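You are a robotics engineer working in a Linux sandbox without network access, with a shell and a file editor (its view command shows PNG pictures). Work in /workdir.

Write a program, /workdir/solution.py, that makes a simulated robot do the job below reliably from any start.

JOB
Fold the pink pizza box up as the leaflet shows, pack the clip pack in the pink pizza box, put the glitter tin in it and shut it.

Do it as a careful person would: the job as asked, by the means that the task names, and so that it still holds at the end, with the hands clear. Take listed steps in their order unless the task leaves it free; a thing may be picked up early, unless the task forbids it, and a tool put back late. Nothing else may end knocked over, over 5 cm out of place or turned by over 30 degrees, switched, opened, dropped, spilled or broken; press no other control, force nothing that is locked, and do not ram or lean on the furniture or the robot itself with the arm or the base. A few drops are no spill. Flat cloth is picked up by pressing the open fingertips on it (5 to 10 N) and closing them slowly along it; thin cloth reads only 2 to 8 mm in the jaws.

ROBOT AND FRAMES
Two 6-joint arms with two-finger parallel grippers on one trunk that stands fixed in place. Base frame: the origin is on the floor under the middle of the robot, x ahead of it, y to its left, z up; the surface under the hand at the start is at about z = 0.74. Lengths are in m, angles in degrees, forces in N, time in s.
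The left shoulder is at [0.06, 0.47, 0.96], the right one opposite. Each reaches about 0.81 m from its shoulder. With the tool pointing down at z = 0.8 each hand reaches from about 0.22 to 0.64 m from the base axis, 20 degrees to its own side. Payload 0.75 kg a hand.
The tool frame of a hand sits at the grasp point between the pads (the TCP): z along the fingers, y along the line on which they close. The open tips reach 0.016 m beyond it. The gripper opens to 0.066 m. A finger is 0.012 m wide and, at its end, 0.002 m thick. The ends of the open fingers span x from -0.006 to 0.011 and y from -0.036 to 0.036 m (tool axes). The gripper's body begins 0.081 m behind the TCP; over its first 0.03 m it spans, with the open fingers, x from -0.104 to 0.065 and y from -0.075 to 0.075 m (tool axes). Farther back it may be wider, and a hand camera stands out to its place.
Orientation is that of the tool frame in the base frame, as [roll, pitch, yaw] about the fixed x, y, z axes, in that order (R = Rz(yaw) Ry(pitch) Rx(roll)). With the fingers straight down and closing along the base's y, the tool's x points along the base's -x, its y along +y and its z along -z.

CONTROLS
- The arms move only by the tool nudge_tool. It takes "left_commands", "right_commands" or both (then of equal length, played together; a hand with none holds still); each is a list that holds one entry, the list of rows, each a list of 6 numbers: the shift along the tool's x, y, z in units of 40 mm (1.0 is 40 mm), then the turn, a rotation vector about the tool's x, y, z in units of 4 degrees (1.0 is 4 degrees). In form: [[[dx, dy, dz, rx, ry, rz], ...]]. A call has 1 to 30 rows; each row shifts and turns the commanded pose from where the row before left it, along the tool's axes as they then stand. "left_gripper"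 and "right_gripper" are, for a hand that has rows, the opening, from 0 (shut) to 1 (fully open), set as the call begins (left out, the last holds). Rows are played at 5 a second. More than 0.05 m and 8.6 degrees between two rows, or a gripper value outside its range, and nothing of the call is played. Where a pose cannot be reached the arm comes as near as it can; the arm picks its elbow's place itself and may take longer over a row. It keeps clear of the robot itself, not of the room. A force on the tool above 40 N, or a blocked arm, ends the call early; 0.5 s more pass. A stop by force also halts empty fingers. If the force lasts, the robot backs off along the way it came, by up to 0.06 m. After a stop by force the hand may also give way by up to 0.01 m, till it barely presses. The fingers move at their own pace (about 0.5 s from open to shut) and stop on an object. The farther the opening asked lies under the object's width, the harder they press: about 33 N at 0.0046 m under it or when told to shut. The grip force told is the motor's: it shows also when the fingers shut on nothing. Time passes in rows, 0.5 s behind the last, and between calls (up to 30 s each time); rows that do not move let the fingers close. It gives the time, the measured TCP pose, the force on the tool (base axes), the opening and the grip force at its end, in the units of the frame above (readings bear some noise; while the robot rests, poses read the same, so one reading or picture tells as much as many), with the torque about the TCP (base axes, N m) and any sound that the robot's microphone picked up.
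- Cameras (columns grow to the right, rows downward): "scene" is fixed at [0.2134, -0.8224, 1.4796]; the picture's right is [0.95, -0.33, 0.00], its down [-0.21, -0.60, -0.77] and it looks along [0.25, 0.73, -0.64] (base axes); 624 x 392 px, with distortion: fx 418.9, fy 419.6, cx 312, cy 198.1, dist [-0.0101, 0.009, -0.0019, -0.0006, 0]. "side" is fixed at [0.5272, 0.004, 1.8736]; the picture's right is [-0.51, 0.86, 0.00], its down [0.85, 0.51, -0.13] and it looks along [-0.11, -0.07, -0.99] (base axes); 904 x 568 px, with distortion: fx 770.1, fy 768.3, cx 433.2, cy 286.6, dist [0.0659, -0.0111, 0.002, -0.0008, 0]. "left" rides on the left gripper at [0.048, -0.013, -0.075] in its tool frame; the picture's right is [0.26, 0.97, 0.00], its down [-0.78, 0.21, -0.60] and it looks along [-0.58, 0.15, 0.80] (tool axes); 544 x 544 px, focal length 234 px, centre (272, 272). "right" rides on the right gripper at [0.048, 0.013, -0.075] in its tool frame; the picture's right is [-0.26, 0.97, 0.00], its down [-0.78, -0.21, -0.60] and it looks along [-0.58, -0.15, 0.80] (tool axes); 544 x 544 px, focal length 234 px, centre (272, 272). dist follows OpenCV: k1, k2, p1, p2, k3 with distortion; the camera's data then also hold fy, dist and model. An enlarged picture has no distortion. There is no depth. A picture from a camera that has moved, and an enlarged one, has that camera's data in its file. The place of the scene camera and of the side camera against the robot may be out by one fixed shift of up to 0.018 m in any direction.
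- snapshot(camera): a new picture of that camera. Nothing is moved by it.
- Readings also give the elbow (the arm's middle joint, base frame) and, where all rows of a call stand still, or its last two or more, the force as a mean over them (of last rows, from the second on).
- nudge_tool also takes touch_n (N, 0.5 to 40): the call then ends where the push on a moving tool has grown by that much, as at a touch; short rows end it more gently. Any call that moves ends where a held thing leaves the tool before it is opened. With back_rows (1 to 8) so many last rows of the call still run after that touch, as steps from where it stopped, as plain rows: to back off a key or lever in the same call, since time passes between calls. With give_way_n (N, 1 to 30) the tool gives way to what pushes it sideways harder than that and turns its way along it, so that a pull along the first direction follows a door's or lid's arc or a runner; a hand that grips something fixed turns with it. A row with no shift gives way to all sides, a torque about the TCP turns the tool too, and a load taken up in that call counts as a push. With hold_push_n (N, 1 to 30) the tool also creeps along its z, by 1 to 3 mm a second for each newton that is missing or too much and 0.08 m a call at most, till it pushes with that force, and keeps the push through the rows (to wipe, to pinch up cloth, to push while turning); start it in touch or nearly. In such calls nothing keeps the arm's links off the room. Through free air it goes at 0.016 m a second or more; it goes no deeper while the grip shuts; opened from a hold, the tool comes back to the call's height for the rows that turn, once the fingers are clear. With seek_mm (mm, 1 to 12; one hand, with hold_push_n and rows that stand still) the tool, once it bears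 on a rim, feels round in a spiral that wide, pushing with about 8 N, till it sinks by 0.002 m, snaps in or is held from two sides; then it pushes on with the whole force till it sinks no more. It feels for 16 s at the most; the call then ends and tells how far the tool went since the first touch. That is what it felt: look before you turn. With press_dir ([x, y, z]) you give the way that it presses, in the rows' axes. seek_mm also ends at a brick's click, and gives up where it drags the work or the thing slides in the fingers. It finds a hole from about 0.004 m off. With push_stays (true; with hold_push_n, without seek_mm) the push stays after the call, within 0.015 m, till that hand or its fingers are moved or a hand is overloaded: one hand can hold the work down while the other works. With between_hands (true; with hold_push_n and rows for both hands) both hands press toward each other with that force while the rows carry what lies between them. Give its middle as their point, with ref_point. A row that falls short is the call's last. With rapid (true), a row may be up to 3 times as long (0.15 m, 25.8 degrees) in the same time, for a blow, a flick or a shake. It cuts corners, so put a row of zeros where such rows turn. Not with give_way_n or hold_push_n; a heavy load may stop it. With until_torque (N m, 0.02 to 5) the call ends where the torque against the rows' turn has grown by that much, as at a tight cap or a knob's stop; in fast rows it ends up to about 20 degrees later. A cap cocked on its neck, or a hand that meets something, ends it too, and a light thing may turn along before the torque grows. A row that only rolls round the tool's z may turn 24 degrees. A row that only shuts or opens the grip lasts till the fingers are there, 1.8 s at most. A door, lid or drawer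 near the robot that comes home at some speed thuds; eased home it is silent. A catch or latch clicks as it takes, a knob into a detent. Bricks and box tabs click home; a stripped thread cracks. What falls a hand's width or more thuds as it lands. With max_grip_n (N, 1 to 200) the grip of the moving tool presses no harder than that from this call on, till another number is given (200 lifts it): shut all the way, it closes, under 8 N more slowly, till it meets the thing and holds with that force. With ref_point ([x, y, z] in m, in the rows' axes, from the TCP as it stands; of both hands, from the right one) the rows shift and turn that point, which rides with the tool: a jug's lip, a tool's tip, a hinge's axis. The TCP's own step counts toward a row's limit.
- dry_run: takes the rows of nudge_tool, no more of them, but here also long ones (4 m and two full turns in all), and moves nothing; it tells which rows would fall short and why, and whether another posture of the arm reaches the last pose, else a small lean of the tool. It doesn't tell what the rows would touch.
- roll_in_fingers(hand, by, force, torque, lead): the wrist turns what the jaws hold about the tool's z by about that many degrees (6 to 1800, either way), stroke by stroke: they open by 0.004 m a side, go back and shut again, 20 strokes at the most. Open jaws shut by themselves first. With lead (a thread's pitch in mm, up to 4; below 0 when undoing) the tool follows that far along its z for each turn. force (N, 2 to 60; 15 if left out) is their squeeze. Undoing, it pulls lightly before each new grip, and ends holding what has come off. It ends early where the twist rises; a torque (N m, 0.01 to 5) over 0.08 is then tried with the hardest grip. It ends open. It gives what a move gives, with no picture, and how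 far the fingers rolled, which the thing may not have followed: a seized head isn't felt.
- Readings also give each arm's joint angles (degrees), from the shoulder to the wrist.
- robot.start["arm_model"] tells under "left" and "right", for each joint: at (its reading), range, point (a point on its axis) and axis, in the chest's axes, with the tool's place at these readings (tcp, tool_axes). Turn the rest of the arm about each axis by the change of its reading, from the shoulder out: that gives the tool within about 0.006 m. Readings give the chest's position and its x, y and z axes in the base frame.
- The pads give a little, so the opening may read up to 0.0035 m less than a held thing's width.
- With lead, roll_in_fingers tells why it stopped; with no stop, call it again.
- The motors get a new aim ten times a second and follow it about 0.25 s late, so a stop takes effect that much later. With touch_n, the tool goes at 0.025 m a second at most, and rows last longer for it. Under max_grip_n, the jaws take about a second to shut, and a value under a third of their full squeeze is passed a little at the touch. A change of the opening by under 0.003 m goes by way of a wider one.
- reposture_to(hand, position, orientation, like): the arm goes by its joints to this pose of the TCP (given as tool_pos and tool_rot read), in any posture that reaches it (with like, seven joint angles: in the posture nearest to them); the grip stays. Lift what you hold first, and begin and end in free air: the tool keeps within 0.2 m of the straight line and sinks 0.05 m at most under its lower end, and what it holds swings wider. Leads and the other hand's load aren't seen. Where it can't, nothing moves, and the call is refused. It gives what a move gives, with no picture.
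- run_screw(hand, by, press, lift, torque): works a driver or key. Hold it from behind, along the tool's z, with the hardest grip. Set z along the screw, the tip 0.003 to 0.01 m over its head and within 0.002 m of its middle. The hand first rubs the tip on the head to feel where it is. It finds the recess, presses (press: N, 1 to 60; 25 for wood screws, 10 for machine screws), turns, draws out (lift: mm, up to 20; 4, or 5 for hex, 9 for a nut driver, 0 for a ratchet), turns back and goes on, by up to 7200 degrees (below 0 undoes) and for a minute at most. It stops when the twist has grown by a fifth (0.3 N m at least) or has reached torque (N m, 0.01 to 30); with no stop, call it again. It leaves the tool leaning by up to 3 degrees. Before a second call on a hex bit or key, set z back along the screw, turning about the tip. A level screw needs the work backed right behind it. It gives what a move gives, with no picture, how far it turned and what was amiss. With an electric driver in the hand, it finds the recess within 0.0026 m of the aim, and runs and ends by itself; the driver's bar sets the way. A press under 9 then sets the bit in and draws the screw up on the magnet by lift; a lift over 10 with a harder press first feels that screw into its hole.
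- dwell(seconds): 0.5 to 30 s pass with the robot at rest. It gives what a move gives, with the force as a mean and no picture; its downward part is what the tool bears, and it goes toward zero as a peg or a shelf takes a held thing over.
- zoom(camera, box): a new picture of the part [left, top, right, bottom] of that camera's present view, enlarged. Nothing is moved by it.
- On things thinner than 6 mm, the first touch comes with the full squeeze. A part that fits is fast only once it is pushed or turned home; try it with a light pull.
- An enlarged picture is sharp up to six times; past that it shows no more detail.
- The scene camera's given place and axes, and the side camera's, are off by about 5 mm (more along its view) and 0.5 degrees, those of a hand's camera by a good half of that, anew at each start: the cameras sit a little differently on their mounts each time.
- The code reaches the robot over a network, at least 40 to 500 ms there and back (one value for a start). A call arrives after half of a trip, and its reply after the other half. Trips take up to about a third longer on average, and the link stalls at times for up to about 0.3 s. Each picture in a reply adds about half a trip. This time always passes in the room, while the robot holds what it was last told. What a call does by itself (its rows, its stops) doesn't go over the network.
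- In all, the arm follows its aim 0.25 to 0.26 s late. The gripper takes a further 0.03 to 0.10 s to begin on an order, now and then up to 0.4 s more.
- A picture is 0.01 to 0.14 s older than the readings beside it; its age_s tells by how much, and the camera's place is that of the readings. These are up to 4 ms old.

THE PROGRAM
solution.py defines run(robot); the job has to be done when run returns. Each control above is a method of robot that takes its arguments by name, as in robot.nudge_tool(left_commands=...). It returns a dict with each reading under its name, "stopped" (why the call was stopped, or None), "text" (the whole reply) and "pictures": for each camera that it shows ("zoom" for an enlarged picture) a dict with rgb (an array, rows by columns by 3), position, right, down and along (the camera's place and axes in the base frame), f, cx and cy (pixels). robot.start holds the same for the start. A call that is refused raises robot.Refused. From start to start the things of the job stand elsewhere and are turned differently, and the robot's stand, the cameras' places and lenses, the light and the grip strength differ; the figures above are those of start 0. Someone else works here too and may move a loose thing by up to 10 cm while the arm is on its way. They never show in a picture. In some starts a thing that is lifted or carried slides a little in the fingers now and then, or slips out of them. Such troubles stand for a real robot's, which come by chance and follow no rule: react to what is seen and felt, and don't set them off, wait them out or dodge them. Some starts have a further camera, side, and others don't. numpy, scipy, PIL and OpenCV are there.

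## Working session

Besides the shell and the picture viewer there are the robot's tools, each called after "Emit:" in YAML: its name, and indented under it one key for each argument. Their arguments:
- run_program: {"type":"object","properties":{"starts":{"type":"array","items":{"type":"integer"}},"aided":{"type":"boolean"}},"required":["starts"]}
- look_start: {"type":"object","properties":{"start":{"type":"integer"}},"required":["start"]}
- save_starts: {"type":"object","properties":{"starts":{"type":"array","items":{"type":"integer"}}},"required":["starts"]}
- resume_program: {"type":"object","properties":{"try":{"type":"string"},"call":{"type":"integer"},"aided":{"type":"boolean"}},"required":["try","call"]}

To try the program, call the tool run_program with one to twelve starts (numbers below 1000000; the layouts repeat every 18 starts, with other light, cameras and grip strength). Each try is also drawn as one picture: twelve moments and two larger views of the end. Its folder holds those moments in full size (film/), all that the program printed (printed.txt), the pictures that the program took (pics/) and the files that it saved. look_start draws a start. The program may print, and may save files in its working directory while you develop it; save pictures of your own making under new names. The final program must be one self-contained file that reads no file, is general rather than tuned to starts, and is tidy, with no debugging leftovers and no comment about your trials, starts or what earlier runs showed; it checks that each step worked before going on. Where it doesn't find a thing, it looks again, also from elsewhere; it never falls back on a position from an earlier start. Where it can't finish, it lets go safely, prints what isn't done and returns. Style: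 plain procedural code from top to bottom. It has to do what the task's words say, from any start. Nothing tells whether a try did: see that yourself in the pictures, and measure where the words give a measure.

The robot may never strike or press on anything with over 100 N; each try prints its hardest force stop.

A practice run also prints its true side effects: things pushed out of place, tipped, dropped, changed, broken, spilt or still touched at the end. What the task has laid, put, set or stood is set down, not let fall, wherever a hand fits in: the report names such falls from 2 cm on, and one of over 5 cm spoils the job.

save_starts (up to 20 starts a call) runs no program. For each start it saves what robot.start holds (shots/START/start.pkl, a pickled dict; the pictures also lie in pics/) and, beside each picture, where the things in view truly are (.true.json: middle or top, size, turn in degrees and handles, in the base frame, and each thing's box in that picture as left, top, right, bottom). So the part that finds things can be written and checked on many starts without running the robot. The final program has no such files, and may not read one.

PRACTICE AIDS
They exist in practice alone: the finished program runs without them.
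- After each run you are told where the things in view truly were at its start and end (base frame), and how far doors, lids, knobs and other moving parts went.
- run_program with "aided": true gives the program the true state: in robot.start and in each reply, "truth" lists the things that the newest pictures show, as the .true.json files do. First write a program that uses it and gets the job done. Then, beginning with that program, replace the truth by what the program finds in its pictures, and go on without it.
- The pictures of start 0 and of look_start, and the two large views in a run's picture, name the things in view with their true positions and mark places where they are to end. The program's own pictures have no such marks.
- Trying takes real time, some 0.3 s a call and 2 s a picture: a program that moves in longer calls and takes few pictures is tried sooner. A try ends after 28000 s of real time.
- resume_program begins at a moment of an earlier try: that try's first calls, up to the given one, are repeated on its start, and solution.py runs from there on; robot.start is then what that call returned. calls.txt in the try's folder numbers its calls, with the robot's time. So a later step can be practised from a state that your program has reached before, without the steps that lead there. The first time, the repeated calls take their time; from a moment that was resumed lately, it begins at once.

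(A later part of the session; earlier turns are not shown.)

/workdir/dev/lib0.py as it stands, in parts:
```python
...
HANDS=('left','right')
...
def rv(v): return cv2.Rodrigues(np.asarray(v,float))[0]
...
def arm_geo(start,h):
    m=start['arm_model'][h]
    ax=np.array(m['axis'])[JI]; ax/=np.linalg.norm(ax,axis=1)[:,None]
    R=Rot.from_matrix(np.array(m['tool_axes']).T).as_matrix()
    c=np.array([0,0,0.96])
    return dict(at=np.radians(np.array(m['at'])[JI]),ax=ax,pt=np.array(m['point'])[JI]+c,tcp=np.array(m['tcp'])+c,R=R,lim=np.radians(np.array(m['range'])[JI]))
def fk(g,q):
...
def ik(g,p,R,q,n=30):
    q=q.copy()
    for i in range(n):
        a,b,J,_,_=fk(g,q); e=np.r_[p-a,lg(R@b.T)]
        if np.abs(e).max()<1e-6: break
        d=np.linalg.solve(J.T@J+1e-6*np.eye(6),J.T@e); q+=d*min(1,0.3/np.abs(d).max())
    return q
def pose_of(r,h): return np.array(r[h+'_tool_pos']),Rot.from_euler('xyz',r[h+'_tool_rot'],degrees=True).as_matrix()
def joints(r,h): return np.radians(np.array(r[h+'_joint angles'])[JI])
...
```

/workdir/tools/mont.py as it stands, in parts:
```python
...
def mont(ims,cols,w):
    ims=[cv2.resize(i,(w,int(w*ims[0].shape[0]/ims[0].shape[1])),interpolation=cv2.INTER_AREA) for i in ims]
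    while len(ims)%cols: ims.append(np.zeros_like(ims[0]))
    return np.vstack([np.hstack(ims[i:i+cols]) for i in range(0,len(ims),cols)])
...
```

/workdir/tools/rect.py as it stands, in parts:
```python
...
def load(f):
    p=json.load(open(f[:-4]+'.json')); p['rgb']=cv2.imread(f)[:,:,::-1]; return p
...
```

```bash
cd /workdir
cat > dev/model0.py <<'E'
TABLE=0.74; TH=0.0028
def mirror(pts): return [(-u,v) for u,v in pts]
def sym(pts): return pts+mirror(pts)[::-1]
PANELS={'base':(None,None,None,sym([(101.5,-106.5),(101.5,106.5)])),
 'front':('base',(0,106.5),(1,0),sym([(101.5,106.5),(103,114),(103,155.7)])),
 'top':('front',(0,155.7),(1,0),sym([(99,155.7),(99,162.4)])),
 'inner':('top',(0,162.4),(1,0),sym([(99,162.4),(96,209.5),(73,209.5),(71,212.5),(41,212.5),(39,209.5)])),
 'back':('base',(0,-106.5),(-1,0),sym([(102,-155.8),(102,-106.5)])),
 'lid':('back',(0,-155.8),(-1,0),sym([(98,-359),(98,-155.8)])),
 'flap':('lid',(0,-359),(-1,0),sym([(81,-400.5),(93,-359)]))}
for _n,_s in (('far',1),('near',-1)):
    _m=(lambda p:p) if _s>0 else mirror
    PANELS[_n]=('base',(_s*101.5,0),(0,-_s),_m([(101.5,-103.2),(150.7,-103.2),(150.7,103.2),(101.5,103.2)]))
    PANELS[_n+'_fe']=(_n,(0,103.2),(1,0),_m([(104.5,103.2),(149,103.2),(149,143.5),(139,163),(104.5,163)]))
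    PANELS[_n+'_be']=(_n,(0,-103.2),(-1,0),_m([(104.5,-103.2),(104.5,-159.5),(139,-159.5),(149,-139),(149,-103.2)]))
    PANELS[_n+'_wing']=('lid',(_s*97,0),(0,-_s),_m([(98,-162),(98,-352),(138.5,-337),(138.5,-207),(131,-191),(122,-178),(113,-168.5),(106,-163.5)]))
def project(p,P):
    d=np.asarray(P)-np.array(p['position'])
    z=np.maximum(d@np.array(p['along']),1e-4); x=d@np.array(p['right'])/z; y=d@np.array(p['down'])/z
    if p.get('dist') is not None:
        k1,k2,p1,p2,k3=p['dist']; r=np.minimum(x*x+y*y,2); g=1+k1*r+k2*r*r+k3*r**3
        x,y=x*g+2*p1*x*y+p2*(r+2*x*x), y*g+p1*(r+2*y*y)+2*p2*x*y
    return np.stack([p['f']*x+p['cx'],p.get('fy',p['f'])*y+p['cy']],-1)
def truth_box(truth):
    th={t['name']:t for t in truth}; b=th['pink pizza box']; c=np.array(b['centre'])[:2]
    loc={'back wall':(0,-131.2),'front wall':(0,131.2),'inner wall':(0,186.4),'lid':(0,-257.4),'left side':(126,0),'right side':(-126,0),'lid flap':(0,-379.6),'left back ear':(126,-130.7),'right back ear':(-126,-130.7),'left front ear':(126,132.4),'right front ear':(-126,132.4)}
    A=[(0,0)];B=[c]
    if all(abs(t.get('now',0))<1 for t in truth):
      for k,v in loc.items():
        if 'pink pizza box '+k in th: A.append(v);B.append(th['pink pizza box '+k]['centre'][:2])
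    if len(A)<3: return np.r_[c,np.radians(b['yaw']+180+180)%(2*np.pi)-np.pi]
    A=np.array(A)/1000;B=np.array(B); a=A-A.mean(0); bb=B-B.mean(0)
    y=np.arctan2((a[:,0]*bb[:,1]-a[:,1]*bb[:,0]).sum(),(a*bb).sum()); R=rv([0,0,y])[:2,:2]
    return np.r_[B.mean(0)-R@A.mean(0),y]
E
cat > tools/calib.py <<'E'
exec(open('dev/lib0.py').read()); exec(open('dev/model0.py').read())
def outline():
    S=4; m=np.zeros((700*S,400*S),np.uint8); P=[];N=[]
    for k,v in PANELS.items(): cv2.fillPoly(m,[np.round((np.array(v[3])+[200,450])*S).astype(np.int32)],1)
    for k,v in PANELS.items():
        p=np.array(v[3],float); sg=np.sign(cv2.contourArea(p.astype(np.float32),True))
        for a,b in zip(p,np.roll(p,-1,0)):
            L=np.linalg.norm(b-a)
            if L<8: continue
            n=sg*np.array([b[1]-a[1],a[0]-b[0]])/L
            for t in np.linspace(3/L,1-3/L,int(L/5)+1):
                q=a+(b-a)*t; o=[((q+n*d+[200,450])*S).astype(int) for d in (1,4,8)]
                if not any(m[c[1],c[0]] for c in o): P.append(q);N.append(n)
    return np.c_[np.array(P)/1000,np.full(len(P),TH)],np.c_[N,np.zeros(len(P))]
OP,ON=outline()
def moved(p,x):
    R=rv(x[3:]); q=dict(p); q['position']=np.array(p['position'])+x[:3]
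    for k in ('right','down','along'): q[k]=R@np.array(p[k])
    return q
def fit(p,box):
    Rb=rv([0,0,box[2]]); W=OP@Rb.T+[box[0],box[1],TABLE]; N=ON@Rb.T
    im=p['rgb'].astype(np.float32); pk=cv2.GaussianBlur(im[...,0]-im[...,1],(0,0),0.7); lum=im.max(2); x=np.zeros(6)
    for rng in (45,30,20,12,8,5,3,3):
        c=moved(p,x); a=project(c,W); t=project(c,W+np.cross(N,[0,0,1])*1e-3)-a; n=np.c_[t[:,1],-t[:,0]]; n/=np.linalg.norm(n,axis=1)[:,None]+1e-9
        n*=np.sign((n*(project(c,W+N*1e-3)-a)).sum(1))[:,None]
        s=np.arange(-rng-3,rng+3.1,.5); m=(a[:,None]+n[:,None]*s[None,:,None]-0.5).astype(np.float32)
        v=cv2.remap(pk,m[...,0],m[...,1],cv2.INTER_LINEAR,borderMode=cv2.BORDER_REPLICATE); l=cv2.remap(lum,m[...,0],m[...,1],cv2.INTER_LINEAR)
        g=(v[:,4:-8]-v[:,8:-4])*(l[:,12:]>55)*(v[:,:-12]>20)*(v[:,12:]<10); k=g.argmax(1).clip(1,g.shape[1]-2); I=np.arange(len(k))
        den=g[I,k-1]-2*g[I,k]+g[I,k+1]; d=s[6:-6][k]+.25*np.clip((g[I,k-1]-g[I,k+1])/np.minimum(den,-1e-3),-2,2)
        ok=(g[I,k]>10)&(a>4).all(1)&(a<540).all(1)
        J=np.stack([((project(moved(p,x+e*1e-4),W)-a)*n).sum(1)/1e-4 for e in np.eye(6)],1)[ok]; d=d[ok]; dx=np.zeros(6)
        Pi=np.diag(1/np.array([.02]*3+[.1]*3)**2)*max(1,rng/2)**2
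        for it in range(8):
            w=1/(1+((d-J@dx)/(rng/6))**2); H=(J.T*w)@J+Pi; dx=np.linalg.solve(H,(J.T*w)@d-Pi@x)
        x=x+dx
    return x,ok.sum(),np.median(np.abs(d-J@dx)),np.sqrt(np.diag(np.linalg.inv(H))),project(moved(p,x),W)
if __name__=='__main__':
  import sys; sys.path.insert(0,'tools'); from mont import mont
  np.set_printoptions(precision=1); out=[]; ims=[]
  for run in ['005_start17','005_start15']:
    log=pickle.load(open(f'runs/{run}/log.pkl','rb')); st=log[0]['r']
    for i,e in enumerate(log):
        if 'pic' not in e: continue
        h='left' if i<68 else 'right'; r=e['r']; p=e['pic']
        x,n,res,sd,a=fit(p,truth_box(r['truth']))
        tp,R=pose_of(r,h); dt=x[:3]+(rv(x[3:])-np.eye(3))@(tp-p['position'])
        if run.endswith('17'): print(h,i,r[h+'_joint angles'],n,'%.2f'%res,'tcp',dt*1000,'rot',np.degrees(x[3:]),'sd',sd[:3]*1000)
        out.append(dict(run=run,h=h,r=r,x=x,n=n,res=res,sd=sd,st=st,pos=p['position'],prev=log[i-1]['r']))
        im=p['rgb'][:,:,::-1].copy()
        for q in a[(np.abs(a)<1000).all(1)]: cv2.circle(im,(int(q[0]),int(q[1])),1,(255,0,0),-1)
        ims.append(im)
  pickle.dump(out,open('view/calib.pkl','wb')); cv2.imwrite('view/a.png',mont(ims[2:44:7],3,544))
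E
python3 tools/calib.py
```

```text
left 4 [54.5, 56.1, 0.0, 29.5, 2.2, 94.3, -35.0] 233 0.12 tcp [0.5 8.3 3. ] rot [0.5 2.2 2.2] sd [0.8 0.3 0.2]
left 7 [52.2, 56.3, 0.0, 30.3, 4.0, 92.5, -34.2] 225 0.10 tcp [0.5 7.8 2.8] rot [0.4 2.2 2.2] sd [0.8 0.3 0.2]
left 10 [52.2, 16.1, 0.0, 98.7, -13.7, 47.3, 3.3] 135 0.06 tcp [-1.1  8.1 -0.2] rot [-0.2  2.1  3.2] sd [2.3 0.8 3. ]
left 13 [51.0, 15.9, 0.0, 104.3, 5.3, 34.4, -19.6] 237 0.08 tcp [-0.3  7.6 -0.6] rot [-0.1  2.7  2.8] sd [1.1 0.3 0.6]
left 16 [60.3, 22.7, 0.0, 87.0, -5.7, 68.4, 56.6] 132 0.08 tcp [-0.8  4.6  2.3] rot [0.5 1.9 3. ] sd [1.7 2.1 1.8]
left 19 [60.3, 61.2, 0.0, 16.4, -5.6, 88.0, -7.8] 208 0.12 tcp [-0.1 10.  -0.5] rot [0.1 2.3 2. ] sd [1.1 0.7 0.3]
left 22 [49.8, 43.9, 0.0, 57.1, 5.0, 80.4, 74.6] 106 0.04 tcp [-0.   2.5  3.6] rot [0.4 2.  2.5] sd [2.3 1.  0.3]
left 25 [63.6, 26.3, 0.0, 89.9, -16.3, 46.8, 3.2] 241 0.08 tcp [ 0.7  9.7 -0.9] rot [0.2 1.9 3.2] sd [0.8 0.3 0.8]
left 28 [54.7, 16.5, 0.0, 107.8, 12.2, 39.2, 1.2] 228 0.11 tcp [-0.9  6.3  1.8] rot [0.3 2.6 2.9] sd [0.4 0.3 0.7]
left 31 [61.1, 29.6, 0.0, 78.1, -21.1, 56.1, -22.3] 218 0.10 tcp [ 1.7 10.2 -1.2] rot [-0.1  2.   3.2] sd [1.  0.5 0.5]
left 34 [61.1, 37.8, 0.0, 80.5, -32.8, 28.3, 110.1] 98 0.09 tcp [ 3.2  3.8 -1.9] rot [0.2 1.6 4. ] sd [4.6 6.7 3. ]
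left 37 [58.2, 37.7, 0.0, 62.6, -1.4, 69.1, -36.6] 258 0.11 tcp [0.4 9.  1.1] rot [0.3 2.2 2.6] sd [0.8 0.4 0.3]
left 40 [51.2, 26.1, 0.0, 106.5, 27.4, 8.5, 14.9] 154 0.07 tcp [ 1.8  4.7 -1. ] rot [-0.8  3.2  2.3] sd [1.5 1.7 2.7]
left 43 [62.7, 48.1, 0.0, 63.0, -22.0, 66.5, 31.3] 99 0.06 tcp [-1.   7.3  0.5] rot [0.1 1.4 3.3] sd [2.5 3.3 2.7]
left 46 [64.0, 45.4, 0.0, 45.1, -12.5, 75.7, 6.2] 213 0.10 tcp [-0.3  8.8 -1. ] rot [0.  2.  2.5] sd [1.  0.8 0.3]
left 49 [50.1, 25.1, 0.0, 96.9, -2.1, 50.3, -57.2] 292 0.11 tcp [0.2 8.6 1.3] rot [0.2 2.  3.1] sd [0.5 0.1 0.3]
left 52 [57.0, 51.4, 0.0, 25.4, 4.8, 83.3, 51.8] 182 0.06 tcp [0.5 6.3 0.3] rot [0.2 2.7 1.7] sd [1.5 1.7 0.9]
left 55 [55.4, 3.6, 0.0, 127.0, -66.4, 13.9, 108.5] 166 0.08 tcp [ 6.8  8.5 -1.8] rot [-0.8  1.2  3.8] sd [2.1 0.8 2.9]
left 58 [55.0, 28.9, 0.0, 74.4, 11.5, 55.1, -34.2] 224 0.09 tcp [0.8 9.6 0.8] rot [0.1 2.9 2.2] sd [1.2 1.1 0.5]
left 61 [61.6, 31.7, 0.0, 74.7, 4.3, 61.1, 53.2] 199 0.09 tcp [-0.6  5.   1.6] rot [0.6 2.2 2.6] sd [0.4 0.8 0.4]
left 64 [46.6, 27.3, 0.0, 105.3, 40.6, 38.4, -35.4] 243 0.10 tcp [-0.3  4.2  3.8] rot [-0.2  3.   2.4] sd [0.3 0.1 0.3]
left 67 [44.1, 11.2, 0.0, 105.2, 9.7, 43.9, -27.0] 271 0.08 tcp [-1.3  6.3  0.5] rot [-0.3  2.7  2.7] sd [0.7 0.3 0.5]
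right 72 [29.8, 27.5, 0.0, 106.9, -5.2, 36.4, -24.7] 109 0.07 tcp [-5.3 -1.8  0.5] rot [ 0.2 -0.6  1. ] sd [2.7 0.7 5. ]
right 75 [43.9, 43.2, 0.0, 64.9, -0.4, 74.0, 16.1] 76 0.07 tcp [-4.   1.   2.4] rot [0.7 0.2 1.4] sd [6.7 5.9 6. ]
right 78 [49.9, 22.2, 0.0, 106.9, -28.6, 54.7, 53.3] 108 0.09 tcp [-4.5  3.7 -2.4] rot [-0.1  0.1  1. ] sd [4.2 3.4 2.1]
right 81 [52.8, 43.8, 0.0, 54.8, 2.6, 84.9, -38.0] 130 0.06 tcp [-3.  -4.8  0.7] rot [ 0.9 -0.4  1.2] sd [1.9 1.2 0.3]
right 84 [44.9, 19.4, 0.0, 110.8, 12.5, 35.9, 18.8] 79 0.08 tcp [-6.3  2.7  0.8] rot [ 0.1 -1.3  0.7] sd [4.2 4.6 1. ]
right 87 [51.2, 12.5, 0.0, 121.0, -22.0, 46.7, 18.0] 181 0.10 tcp [-7.1 -0.3 -0.7] rot [ 0.3 -0.3  1.3] sd [0.7 0.2 0.9]
right 90 [30.3, 40.4, 0.0, 79.7, 0.7, 80.3, -39.8] 163 0.10 tcp [-3.6 -2.3  2. ] rot [ 0.8 -0.4  1. ] sd [0.7 0.2 0.2]
right 93 [32.9, 4.6, 0.0, 122.5, -12.0, 49.8, -56.6] 236 0.09 tcp [-3.7 -4.   1.1] rot [ 0.4 -0.5  1.3] sd [0.7 0.3 0.3]
right 96 [41.3, 13.4, 0.0, 118.7, 1.9, 32.3, 16.8] 78 0.09 tcp [-4.2  0.5  1. ] rot [ 0.1 -0.6  1. ] sd [6.6 4.1 4.5]
right 99 [40.6, 17.6, 0.0, 111.2, 6.4, 46.2, -57.8] 176 0.10 tcp [-3.  -4.2  0.2] rot [ 0.5 -0.7  1. ] sd [0.6 0.2 0.3]
right 102 [37.9, 28.3, 0.0, 101.7, 0.9, 32.2, 2.7] 68 0.06 tcp [-4.5 -0.7  0.1] rot [ 0.3 -0.7  1.3] sd [2.7 3.7 7.5]
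right 105 [25.6, 2.4, 0.0, 130.3, 7.5, 36.3, 50.4] 133 0.08 tcp [-3.1  4.2  2. ] rot [-0.2 -1.   0.9] sd [1.1 0.8 0.7]
right 108 [22.2, 21.5, 0.0, 101.1, 5.7, 69.5, -81.1] 217 0.09 tcp [-1.8 -4.5  1. ] rot [ 0.6 -0.6  1. ] sd [0.8 0.4 0.2]
right 111 [28.9, 14.2, 0.0, 107.5, 18.9, 56.7, -79.8] 197 0.11 tcp [-2.  -4.6  0. ] rot [ 0.4 -0.9  0.9] sd [0.9 0.2 0.2]
right 114 [27.5, 19.3, 0.0, 110.1, 16.6, 53.5, -88.4] 195 0.12 tcp [-1.5 -5.1  0.2] rot [ 0.4 -0.8  0.9] sd [0.8 0.2 0.2]
right 117 [36.7, 43.7, 0.0, 66.2, -3.2, 90.8, -68.2] 200 0.11 tcp [-0.9 -3.9  1.5] rot [ 0.8 -0.1  1.1] sd [0.5 0.2 0.3]
right 120 [35.6, 16.6, 0.0, 111.7, 6.2, 59.5, 20.2] 182 0.11 tcp [-5.7  2.4  1.3] rot [ 0.4 -0.9  1. ] sd [0.5 0.3 0.4]
right 123 [49.7, 29.1, 0.0, 80.8, 1.4, 72.9, -23.4] 152 0.10 tcp [-3.9 -2.4  0.6] rot [ 0.6 -0.4  1.2] sd [1.4 0.9 0.5]
right 126 [51.2, 64.8, 0.0, 18.1, 6.0, 114.5, 2.1] 147 0.10 tcp [-3.9 -1.1  1.5] rot [ 1.  -0.2  1.2] sd [1.1 0.7 0.3]
right 129 [50.5, 18.2, 0.0, 102.2, -5.6, 59.6, -21.8] 175 0.10 tcp [-4.8 -2.6  0.5] rot [ 0.5 -0.4  1.3] sd [0.8 0.4 0.6]
right 132 [46.1, 36.4, 0.0, 76.8, 8.7, 67.1, -46.2] 124 0.05 tcp [-2.8 -5.1 -0. ] rot [ 0.8 -0.6  1.1] sd [1.4 1.2 0.3]
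right 135 [57.9, 31.6, 0.0, 83.4, 1.9, 62.6, 47.3] 163 0.09 tcp [-5.5  1.6  0.7] rot [ 0.6 -0.6  1.2] sd [0.5 0.8 0.7]
```

View /workdir/view/a.png

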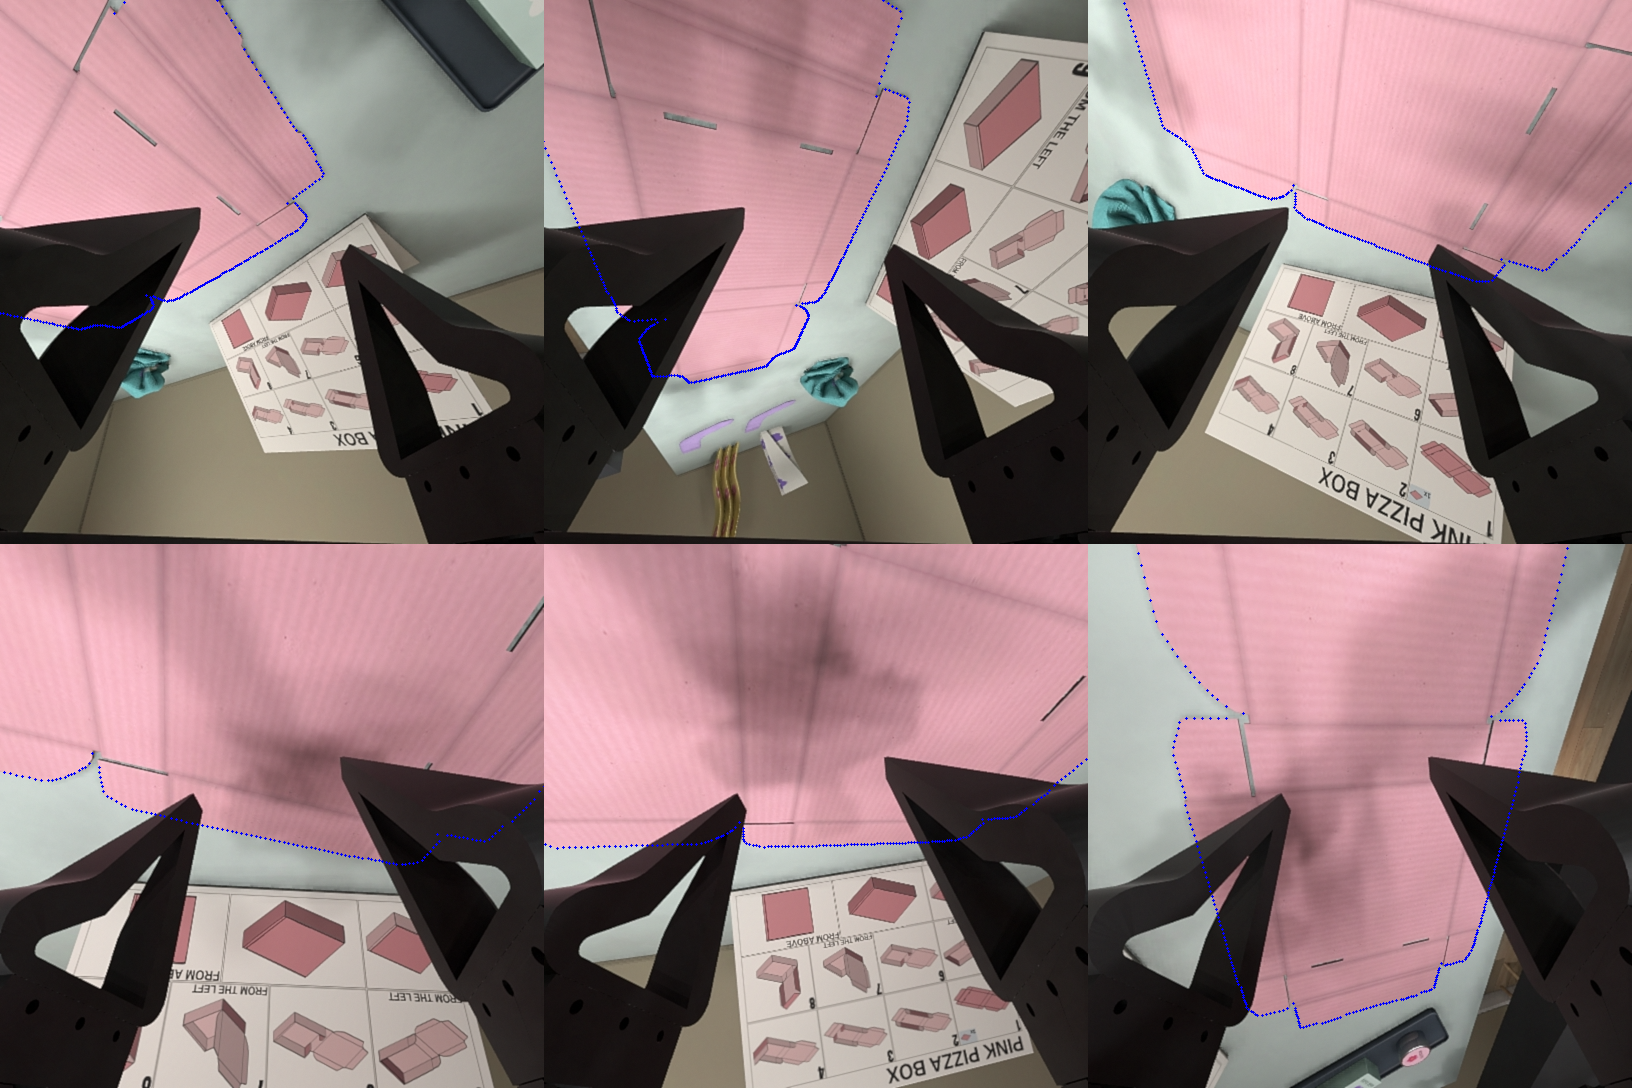

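```bash
cd /workdir; cat > tools/calib2.py <<'E'
exec(open('dev/lib0.py').read())
from scipy.optimize import least_squares
np.set_printoptions(precision=2)
D=pickle.load(open('view/calib.pkl','rb'))
for run in ['005_start17','005_start15']:
  for h in HANDS:
    d=[e for e in D if e['run']==run and e['h']==h and e['res']<0.2 and e['sd'][:3].max()<0.003]
    g=arm_geo(d[0]['st'],h); Z=[]
    for e in d:
        p,R=pose_of(e['r'],h); q=ik(g,p,R,joints(e['r'],h)); a,b,J,A,P=fk(g,q); c=np.array(e['pos'])
        Jc=np.vstack([np.cross(A,c-P).T,A.T])
        M=np.zeros((6,6)); M[:3,:3]=R; M[3:,3:]=R
        B=np.eye(6); B[:3,3:]=np.cross(np.eye(3),c-P[1]).T
        ms=[(.8,(P[1]+P[2])/2,2),(.7,(P[2]+P[4])/2,3),(.9,P[4]+(a-P[4])*.35,6)]
        tau=np.array([sum(m*A[j]@np.cross(x-P[j],[0,0,-9.8]) for m,x,k in ms if j<k) for j in range(6)])
        mv=np.tanh((joints(e['r'],h)-joints(e['prev'],h))/0.003)
        Z.append((Jc,M,B,Jc*tau,Jc*np.tanh(tau/.05),Jc*mv,e['x'],np.hypot(e['sd']*.25,[.0002]*3+[.0007]*3)))
    pri=[np.full(6,.04),np.r_[[.004]*3,[.006]*3],np.r_[[.004]*3,[.006]*3],np.full(6,.01),np.full(6,.005),np.full(6,.005)]
    for use in ([0,1],[0,1,2],[0,1,3],[0,1,3,4],[0,1,3,4,5],[0,1,2,3,4,5]):
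        A=np.vstack([np.hstack([z[k] for k in use]) for z in Z]); y=np.hstack([z[6] for z in Z]); s=np.hstack([z[7] for z in Z]); pr=np.hstack([pri[k] for k in use])
        x=np.linalg.solve((A.T/s**2)@A+np.diag(1/pr**2),(A.T/s**2)@y); r=(y-A@x).reshape(-1,6)
        print(run[-2:],h,len(d),use,'mm',r[:,:3].std(0)*1000,'deg',np.degrees(r[:,3:].std(0)))
        if use in([0,1,3,4,5],):
            for i,k in enumerate(use): v=x[6*i:6*i+6]; print('      ',['off','mount','base','sag','lash','dir'][k],np.degrees(v) if k not in(1,2) else np.r_[v[:3]*1000,np.degrees(v[3:])])
E
python3 tools/calib2.py
```

```text
17 left 20 [0, 1] mm [0.74 0.68 0.5 ] deg [0.14 0.14 0.06]
17 left 20 [0, 1, 2] mm [0.58 0.61 0.49] deg [0.07 0.08 0.04]
17 left 20 [0, 1, 3] mm [0.74 0.69 0.47] deg [0.13 0.15 0.06]
17 left 20 [0, 1, 3, 4] mm [0.77 0.73 0.47] deg [0.12 0.14 0.05]
17 left 20 [0, 1, 3, 4, 5] mm [0.77 0.72 0.47] deg [0.12 0.15 0.05]
       off [-0.97  0.38 -0.53  1.45  1.66  1.43]
       mount [ 2.29 -0.89 -3.33  0.14  0.02  0.02]
       sag [ 0.   -0.01  0.04 -0.45 -0.23  0.  ]
       lash [ 0.    0.01 -0.01  0.02 -0.1   0.01]
       dir [ 0.01  0.02  0.02 -0.01  0.06  0.02]
17 left 20 [0, 1, 2, 3, 4, 5] mm [0.58 0.6  0.47] deg [0.06 0.08 0.04]
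17 right 16 [0, 1] mm [0.38 0.87 0.42] deg [0.08 0.1  0.07]
17 right 16 [0, 1, 2] mm [0.36 0.7  0.23] deg [0.06 0.06 0.04]
17 right 16 [0, 1, 3] mm [0.43 0.83 0.3 ] deg [0.11 0.08 0.07]
17 right 16 [0, 1, 3, 4] mm [0.43 0.84 0.3 ] deg [0.1  0.08 0.07]
17 right 16 [0, 1, 3, 4, 5] mm [0.43 0.84 0.29] deg [0.1  0.08 0.07]
       off [ 0.07 -0.49  0.47  0.04 -0.81 -1.13]
       mount [ 4.8   2.94 -0.68  0.09 -0.17  0.01]
       sag [ 0.    0.03  0.02  0.77 -0.1  -0.  ]
       lash [ 0.   -0.01  0.01 -0.07  0.03 -0.02]
       dir [-0.01  0.01  0.02 -0.02  0.02 -0.  ]
17 right 16 [0, 1, 2, 3, 4, 5] mm [0.36 0.68 0.24] deg [0.06 0.06 0.04]
15 left 18 [0, 1] mm [0.69 0.79 1.18] deg [0.1  0.16 0.11]
15 left 18 [0, 1, 2] mm [0.57 0.75 0.67] deg [0.07 0.15 0.07]
15 left 18 [0, 1, 3] mm [0.73 0.79 1.13] deg [0.1  0.16 0.11]
15 left 18 [0, 1, 3, 4] mm [0.73 0.79 1.13] deg [0.1  0.15 0.11]
15 left 18 [0, 1, 3, 4, 5] mm [0.73 0.75 1.05] deg [0.09 0.15 0.11]
       off [ 0.11  0.04  0.69  0.09 -0.94  1.39]
       mount [ 0.5   1.04 -0.41 -0.24  0.19  0.1 ]
       sag [ 0.    0.02 -0.17 -0.48 -0.63 -0.  ]
       lash [ 0.    0.    0.01  0.03  0.05 -0.  ]
       dir [-0.03  0.06  0.01 -0.03 -0.   -0.04]
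15 left 18 [0, 1, 2, 3, 4, 5] mm [0.54 0.71 0.64] deg [0.08 0.14 0.06]
15 right 21 [0, 1] mm [0.85 1.31 1.14] deg [0.17 0.15 0.1 ]
15 right 21 [0, 1, 2] mm [0.71 0.45 0.58] deg [0.09 0.1  0.05]
15 right 21 [0, 1, 3] mm [0.79 1.39 0.82] deg [0.2  0.15 0.07]
15 right 21 [0, 1, 3, 4] mm [0.79 1.4  0.82] deg [0.2  0.15 0.07]
15 right 21 [0, 1, 3, 4, 5] mm [0.78 1.38 0.86] deg [0.2  0.15 0.07]
       off [ 0.78 -1.26  1.72  0.04 -2.95 -2.39]
       mount [-1.26  4.22  0.08 -0.03 -0.11 -0.18]
       sag [ 0.    0.09 -0.22  1.25  0.27  0.  ]
       lash [ 0.   -0.02  0.03 -0.08 -0.02  0.02]
       dir [-0.01  0.03  0.03  0.01 -0.    0.02]
15 right 21 [0, 1, 2, 3, 4, 5] mm [0.72 0.43 0.55] deg [0.09 0.1  0.05]
```

```bash
cd /workdir
cat > dev/arm.py <<'E'
import numpy as np
import cv2
from scipy.spatial.transform import Rotation

HANDS = ('left', 'right')
SIDE = {'left': 1, 'right': -1}
JOINTS = [0, 1, 3, 4, 5, 6]
DEADBAND = np.radians([0.10, 0.56, 0.40, 0.14, 0.18, 0.17])
TIP = np.array([0.0025, 0.0, 0.016])
EX, EY, EZ = np.eye(3)
ARM = {}
WORLD = {}


class GiveUp(Exception):
    pass


def turn(vector):
    return cv2.Rodrigues(np.asarray(vector, float))[0]


def turn_of(matrix):
    return Rotation.from_matrix(matrix).as_rotvec()


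def about(axis, degrees):
    return turn(np.asarray(axis, float) * np.radians(degrees))


def unit(vector):
    vector = np.asarray(vector, float)
    return vector / np.linalg.norm(vector)


def cross(a, b):
    return np.stack([a[..., 1] * b[..., 2] - a[..., 2] * b[..., 1],
                     a[..., 2] * b[..., 0] - a[..., 0] * b[..., 2],
                     a[..., 0] * b[..., 1] - a[..., 1] * b[..., 0]], -1)


def chain(hand, q):
    """Pose of the fingertips, and axis and point of each joint, at joint angles q."""
    arm = ARM[hand]
    R, t, axes, points = np.eye(3), np.zeros(3), [], []
    for axis, point, angle in zip(arm['axes'], arm['points'], q - arm['at']):
        axes.append(R @ axis)
        points.append(R @ point + t)
        step = turn(axis * angle)
        t = t + R @ (point - step @ point)
        R = R @ step
    return R @ arm['tip'] + t, R @ arm['tool'], np.array(axes), np.array(points)


def solve_joints(hand, pose, seed):
    """Joint angles for a fingertip pose, and by how much they miss it."""
    q = seed.copy()
    for _ in range(40):
        p, R, axes, points = chain(hand, q)
        miss = np.r_[pose[0] - p, 0.3 * turn_of(pose[1] @ R.T)]
        if np.abs(miss).max() < 2e-6:
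            break
        J = np.vstack([cross(axes, p - points).T, 0.3 * axes.T])
        step = np.linalg.solve(J.T @ J + 1e-6 * np.eye(6), J.T @ miss)
        q = np.clip(q + step * min(1, 0.3 / (np.abs(step).max() + 1e-12)), *ARM[hand]['limits'])
    return q, np.abs(miss).max()


def take_readings(reply):
    WORLD['reply'] = reply
    for hand in HANDS:
        R = Rotation.from_euler('xyz', reply[hand + '_tool_rot'], degrees=True).as_matrix()
        read = np.radians(np.array(reply[hand + '_joint angles'])[JOINTS])
        fine, _ = solve_joints(hand, (np.array(reply[hand + '_tool_pos']) + R @ TIP, R), read)
        ARM[hand]['q'] = fine if np.abs(fine - read).max() < 0.004 else read
        ARM[hand]['width'] = reply[hand + '_gripper_width']
        ARM[hand]['force'] = np.array(reply.get(hand + '_mean force', reply[hand + '_force']))


def set_up(robot):
    WORLD['robot'] = robot
    chest = np.array(robot.start['chest position'])
    for hand in HANDS:
        model = robot.start['arm_model'][hand]
        axes = np.array(model['axis'])[JOINTS]
        tool = Rotation.from_matrix(np.array(model['tool_axes']).T).as_matrix()
        limits = np.radians(np.array(model['range'])[JOINTS].T + [[4], [-4]])
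        limits[0, 2] = np.radians(24)
        ARM[hand] = {'at': np.radians(np.array(model['at'])[JOINTS]), 'tool': tool, 'limits': limits,
                     'axes': axes / np.linalg.norm(axes, axis=1)[:, None],
                     'points': np.array(model['point'])[JOINTS] + chest,
                     'tip': np.array(model['tcp']) + chest + tool @ TIP,
                     'offset': np.zeros(6), 'mount': np.zeros(6), 'foot': np.zeros(6), 'lean': np.zeros(6)}
    take_readings(robot.start)
    for hand in HANDS:
        ARM[hand]['aim'] = ARM[hand]['q'].copy()
        ARM[hand]['sent'] = ARM[hand]['q'].copy()


def true_pose(hand, q=None):
    """Calibrated fingertip pose at joint readings q (the present ones if left out)."""
    arm = ARM[hand]
    p, R = chain(hand, (arm['q'] if q is None else q) + arm['offset'])[:2]
    F, foot = turn(arm['foot'][3:]), arm['points'][1]
    return F @ (p - foot) + foot + arm['foot'][:3], F @ R


def joints_for(hand, pose, seed):
    """Joint readings at which the fingertips truly have this pose, and the miss."""
    arm = ARM[hand]
    F, foot = turn(arm['foot'][3:]), arm['points'][1]
    q, miss = solve_joints(hand, (F.T @ (pose[0] - arm['foot'][:3] - foot) + foot, F.T @ pose[1]), seed + arm['offset'])
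    return q - arm['offset'], miss


def aimed(hand):
    return true_pose(hand, ARM[hand]['aim'])


def jump(hand, q):
    """Go to q by the joints; this also fixes the robot's commanded pose to a known one."""
    p, R = chain(hand, q)[:2]
    like = np.insert(np.degrees(q), 2, 0.0)
    reply = WORLD['robot'].reposture_to(hand=hand, position=list(map(float, p - R @ TIP)), like=list(map(float, like)),
                                        orientation=list(map(float, Rotation.from_matrix(R).as_euler('xyz', degrees=True))))
    take_readings(reply)
    ARM[hand].update(aim=q.copy(), sent=q.copy(), lean=np.zeros(6))


def play(paths, grip=None, rest=0, **options):
    """Play joint paths, one row for each entry, with the joints' friction fed forward."""
    count = max(len(path) for path in paths.values()) + rest
    sent = {}
    for hand, path in paths.items():
        arm, sent[hand] = ARM[hand], []
        for q in list(path) + [path[-1]] * (count - len(path)):
            arm['lean'] = np.clip(arm['lean'] + 6 * (q - arm['aim']), -DEADBAND, DEADBAND)
            arm['aim'] = q
            sent[hand].append(q + arm['lean'])
    for first in range(0, count, 30):
        call = dict(options)
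        for hand in paths:
            p, R = chain(hand, ARM[hand]['sent'])[:2]
            rows = []
            for q in sent[hand][first:first + 30]:
                p2, R2 = chain(hand, q)[:2]
                shift = R.T @ (p2 - R2 @ TIP - p + R @ TIP)
                rows.append(list(map(float, np.r_[shift / 0.04, np.degrees(turn_of(R.T @ R2)) / 4])))
                p, R, ARM[hand]['sent'] = p2, R2, q
            call[hand + '_commands'] = [rows]
            if grip and hand in grip:
                call[hand + '_gripper'] = float(np.clip(grip[hand] / 0.066, 0, 1))
        reply = WORLD['robot'].nudge_tool(**call)
        take_readings(reply)
        odd = [line for line in reply['text'].split('\n') if 'out of reach' in line]
        if reply['stopped'] or odd:
            print('CUT', reply['stopped'], odd)
            for hand in paths:
                ARM[hand].update(aim=ARM[hand]['q'].copy(), sent=ARM[hand]['q'].copy(), lean=np.zeros(6))
            return False
    return True


def line(hand, poses, step=0.02, twist=6.0, start=None):
    """Joint path along straight lines through fingertip poses."""
    q = ARM[hand]['aim'] if start is None else start
    p, R = true_pose(hand, q)
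    path = []
    for p2, R2 in poses:
        spin = turn_of(R2 @ R.T)
        count = int(max(1, np.ceil(np.linalg.norm(p2 - p) / step - 1e-3), np.ceil(np.degrees(np.linalg.norm(spin)) / twist - 1e-3)))
        for k in range(1, count + 1):
            q, miss = joints_for(hand, (p + (p2 - p) * k / count, turn(spin * k / count) @ R), q)
            if miss > 0.001:
                raise GiveUp('the %s hand cannot reach %s' % (hand, np.round(p2, 3)))
            path.append(q)
        p, R = p2, R2
    return path


def sweep(hand, goal, start=None):
    """Joint path straight in the joints to the joint angles goal."""
    start = ARM[hand]['aim'] if start is None else start
    marks = [chain(hand, start + (goal - start) * k / 8)[:2] for k in range(9)]
    count = max(max(np.linalg.norm(b[0] - a[0]) / 0.03, np.degrees(np.linalg.norm(turn_of(b[1] @ a[1].T))) / 6.5)
                for a, b in zip(marks, marks[1:]))
    count = int(max(1, np.ceil(8 * count)))
    return [start + (goal - start) * k / count for k in range(1, count + 1)]


def posture(hand, pose):
    """Joint angles for a pose with the elbow up and the wrist not flipped."""
    arm = ARM[hand]
    way = pose[0] - arm['points'][1]
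    best = None
    for roll in (0, -100, 100):
        seed = np.radians([-SIDE[hand] * np.degrees(np.arctan2(way[1], way[0])), 25, 85, 0, 55, roll])
        q, miss = joints_for(hand, pose, seed)
        if miss < 0.001 and abs(q[3]) < np.radians(110):
            return q
    return best


def tool_axes(pointing, camera_side):
    """Tool orientation from the way the fingers point and the side on which the camera sits."""
    z = unit(pointing)
    x = unit(camera_side - z * (z @ camera_side))
    return np.column_stack([x, np.cross(z, x), z])


def radial(hand, point):
    return unit((np.asarray(point) - ARM[hand]['points'][1]) * [1, 1, 0])


def leaning(hand, point, tilt, roll=0.0, skew=0.0):
    """Orientation with the fingers down, tilted away from the shoulder and rolled about themselves."""
    out = about(EZ, skew) @ radial(hand, point)
    R = tool_axes(out * np.sin(np.radians(tilt)) - EZ * np.cos(np.radians(tilt)), -out)
    return R @ about(EZ, roll)


def move(hand, poses, step=0.02, twist=6.0, grip=None, rest=0, **options):
    return play({hand: line(hand, poses, step, twist)}, None if grip is None else {hand: grip}, rest, **options)


def travel(goals, grip=None, rest=0):
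    paths = {}
    for hand, pose in goals.items():
        q = posture(hand, pose)
        if q is None:
            raise GiveUp('the %s hand cannot reach %s' % (hand, np.round(pose[0], 3)))
        paths[hand] = sweep(hand, q)
    return play(paths, grip, rest)
E
cat > dev/dbg.py <<'E'
import pickle, time
np.set_printoptions(precision=1,suppress=True,linewidth=200)
LOG=[]
SHORT={'right side':'near','left side':'far','right front ear':'near_fe','left front ear':'far_fe','right back ear':'near_be','left back ear':'far_be','front wall':'front','wall top':'top','inner wall':'inner','back wall':'back','lid':'lid','right lid wing':'near_wing','left lid wing':'far_wing','lid flap':'flap'}
def true_angles(truth=None):
    truth=truth or WORLD['reply'].get('truth',[])
    return {SHORT[t['name'][15:]]:t['now'] for t in truth if 'now' in t and t['name'][15:] in SHORT}
def true_box(truth=None):
    truth=truth or WORLD['reply'].get('truth',[])
    b=[t for t in truth if t['name']=='pink pizza box']
    return (b[0]['centre'],b[0]['yaw'],b[0]['tilt']) if b else None
def local(p):
    b=WORLD['box']; return turn([0,0,-b[2]])@(p-[b[0],b[1],TABLE])*1000
def say(tag,hand=None):
    r=WORLD['reply']; s='%-10s t%.0f '%(tag,r['time'])
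    for h in ([hand] if hand else []):
        s+='%s tip %s aim %s F %s w %.1f '%(h[0],local(true_pose(h)[0]),local(aimed(h)[0]),ARM[h]['force'],1000*ARM[h]['width'])
    s+=' '.join('%s=%.0f'%kv for kv in sorted(true_angles().items()) if abs(kv[1])>.7)
    if true_box(): s+=' box %s %s %s'%true_box()
    s+=' '.join(l for l in r['text'].split('\n') if not l.startswith(('left','right','time','chest')))
    print(s)
def save_state(name='state.pkl'):
    pickle.dump((ARM,{k:v for k,v in WORLD.items() if k not in('robot','reply')},LOG),open(name,'wb'))
E
cat > dev/cal0.py <<'E'
def outline():
    S=4; m=np.zeros((700*S,400*S),np.uint8); P=[];N=[]
    for k,v in PANELS.items(): cv2.fillPoly(m,[np.round((np.array(v[3])+[200,450])*S).astype(np.int32)],1)
    for k,v in PANELS.items():
        p=np.array(v[3],float); sg=np.sign(cv2.contourArea(p.astype(np.float32),True))
        for a,b in zip(p,np.roll(p,-1,0)):
            L=np.linalg.norm(b-a)
            if L<8: continue
            n=sg*np.array([b[1]-a[1],a[0]-b[0]])/L
            for t in np.linspace(3/L,1-3/L,int(L/5)+1):
                q=a+(b-a)*t; o=[((q+n*d+[200,450])*S).astype(int) for d in (1,4,8)]
                if not any(m[c[1],c[0]] for c in o): P.append(q);N.append(n)
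    return np.c_[np.array(P)/1000,np.full(len(P),TH)],np.c_[N,np.zeros(len(P))]
OP,ON=outline()
def moved(p,x):
    R=turn(x[3:]); q=dict(p); q['position']=np.array(p['position'])+x[:3]
    for k in ('right','down','along'): q[k]=R@np.array(p[k])
    return q
def fit_cam(p,box):
    Rb=turn([0,0,box[2]]); W=OP@Rb.T+[box[0],box[1],TABLE]; N=ON@Rb.T
    im=p['rgb'].astype(np.float32); pk=cv2.GaussianBlur(im[...,0]-im[...,1],(0,0),0.7); lum=im.max(2); x=np.zeros(6)
    for rng in (45,30,20,12,8,5,3,3):
        c=moved(p,x); a=project(c,W); t=project(c,W+np.cross(N,[0,0,1])*1e-3)-a; n=np.c_[t[:,1],-t[:,0]]; n/=np.linalg.norm(n,axis=1)[:,None]+1e-9
        n*=np.sign((n*(project(c,W+N*1e-3)-a)).sum(1))[:,None]
        s=np.arange(-rng-3,rng+3.1,.5); m=(a[:,None]+n[:,None]*s[None,:,None]-0.5).astype(np.float32)
        v=cv2.remap(pk,m[...,0],m[...,1],cv2.INTER_LINEAR,borderMode=cv2.BORDER_REPLICATE); l=cv2.remap(lum,m[...,0],m[...,1],cv2.INTER_LINEAR)
        g=(v[:,4:-8]-v[:,8:-4])*(l[:,12:]>55)*(v[:,:-12]>20)*(v[:,12:]<10); k=g.argmax(1).clip(1,g.shape[1]-2); I=np.arange(len(k))
        den=g[I,k-1]-2*g[I,k]+g[I,k+1]; d=s[6:-6][k]+.25*np.clip((g[I,k-1]-g[I,k+1])/np.minimum(den,-1e-3),-2,2)
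        ok=(g[I,k]>10)&(a>4).all(1)&(a<540).all(1)
        J=np.stack([((project(moved(p,x+e*1e-4),W)-a)*n).sum(1)/1e-4 for e in np.eye(6)],1)[ok]; d=d[ok]; dx=np.zeros(6)
        Pi=np.diag(1/np.array([.02]*3+[.1]*3)**2)*max(1,rng/2)**2
        for it in range(8):
            w=1/(1+((d-J@dx)/(rng/6))**2); H=(J.T*w)@J+Pi; dx=np.linalg.solve(H,(J.T*w)@d-Pi@x)
        x=x+dx
    return x,ok.sum(),np.median(np.abs(d-J@dx)),np.linalg.inv(H)*.3**2
def camera_of(hand,pic,q):
    p,R=chain(hand,q)[:2]; P,T=true_pose(hand,q); m=ARM[hand]['mount']; M=T@turn(m[3:])@R.T
    c=dict(pic); c['position']=P+T@(R.T@(np.array(pic['position'])-p)+m[:3])
    for k in ('right','down','along'): c[k]=M@np.array(pic[k])
    return c
def calibrate0():
    box=WORLD['box']; c=np.array([box[0],box[1],TABLE]); shots={h:[] for h in HANDS}
    for k,(dx,dy,z,tilt,roll) in enumerate([(0,.2,.2,0,0),(.05,.16,.17,15,70),(-.02,.22,.14,20,-60),(.06,.16,.2,-8,20),(0,.16,.12,25,140),(0.02,.2,.16,0,-130)]):
        g={}
        for h in HANDS:
            p=np.array([.36+dx,(SIDE[h]*dy-.04 if h=='right' else dy-.05),TABLE+z]); g[h]=(p,leaning(h,p,tilt,roll))
        travel(g,rest=1)
        for h in HANDS:
            pic=WORLD['robot'].snapshot(camera=h)['pictures'][h]; x,n,res,C=fit_cam(pic,box)
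            print(h,k,n,'%.2f'%res,x[:3]*1000,np.degrees(x[3:]),np.degrees(ARM[h]['q']),np.degrees(ARM[h]['aim']-ARM[h]['q'])*10)
            if n>60 and res<.25: shots[h].append((pic,ARM[h]['q'].copy(),moved(pic,x),C+np.diag([.0004]*3+[.001]*3)**2))
    pr=np.r_[[.03]*6,[.003]*3,[.005]*3,[.002]*3,[.003]*3]
    for h in HANDS:
        def res(x):
            ARM[h].update(offset=x[:6],mount=x[6:12],foot=x[12:]); out=[x/pr]
            for pic,q,m,C in shots[h]:
                c=camera_of(h,pic,q); A=np.array([c[k] for k in('right','down','along')]); B=np.array([m[k] for k in('right','down','along')])
                out.append(np.linalg.solve(np.linalg.cholesky(C),np.r_[c['position']-m['position'],turn_of(A.T@B)]))
            return np.hstack(out)
        x=np.zeros(18)
        for it in range(4):
            r=res(x); J=np.stack([(res(x+e*1e-5)-r)/1e-5 for e in np.eye(18)],1); x=x-np.linalg.lstsq(J,r,rcond=None)[0]
        r=res(x); print(h,'off',np.degrees(x[:6]),'mount',x[6:9]*1000,np.degrees(x[9:12]),'foot',x[12:15]*1000,np.degrees(x[15:]),'chi %.2f'%r[18:].std())
def at(u,v,z):
    b=WORLD['box']; return turn([0,0,b[2]])@np.array([u,v,z])/1000+[b[0],b[1],TABLE]
def way(u,v,z):
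    return turn([0,0,WORLD['box'][2]])@np.array([u,v,z],float)
E
sed -i 's/TH=0.0028/TH=0.003/; s/R=rv(\[0,0,y\])/R=turn([0,0,y])/' dev/model0.py
cat > dev/e1.py <<'E'
def run(robot):
    set_up(robot); WORLD['box']=truth_box(robot.start['truth'])
    for h in HANDS:
        p=np.array([.33,SIDE[h]*.2,.98]); jump(h,posture(h,(p,leaning(h,p,0)))); print(np.degrees(ARM[h]['aim']-ARM[h]['q'])*10)
    calibrate0(); save_state()
    p=np.array([.33,.35,.95]); travel({'left':(p,leaning('left',p,0))})
    h='right'; cam=robot.start['pictures']['side']
    for roll,w in ((0,.066),(0,0),(90,0),(45,0)):
        p=np.array([.45,-.05,.93]); z=radial(h,p); e=unit(cam['position']-p); z=unit(z-e*(e@z))
        q=joints_for(h,(p,tool_axes(z,-e)@about(EZ,roll)),np.radians([47,-20,130,0,-20,roll]))[0]
        play({h:sweep(h,q)},{h:w},rest=2)
        c=project(cam,p-z*.09); b=[c[0]-110,c[1]-110,c[0]+110,c[1]+110]
        LOG.append((robot.zoom(camera='side',box=[int(v) for v in b])['pictures']['zoom'],true_pose(h)))
        c=project(cam,p-z*.03); b=[c[0]-48,c[1]-48,c[0]+48,c[1]+48]
        LOG.append((robot.zoom(camera='side',box=[int(v) for v in b])['pictures']['zoom'],true_pose(h)))
    save_state('fingers.pkl')
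    p=at(0,-40,60); R=leaning(h,p,20); travel({h:(p,R)})
    for z in (20,10,6,3,0,-5,-10,-20,-30,-10,0,3,6,10,20):
        move(h,[(at(0,-40,z),R)],rest=2); say('z',h)
E
cat > mk.sh <<'E'
#!/bin/bash
cd /workdir; cat "$@" > solution.py; python3 -c "import ast;ast.parse(open('solution.py').read())"
E
chmod +x mk.sh; ./mk.sh dev/arm.py dev/model0.py dev/dbg.py dev/cal0.py dev/e1.py
```

```text
(no output)
```

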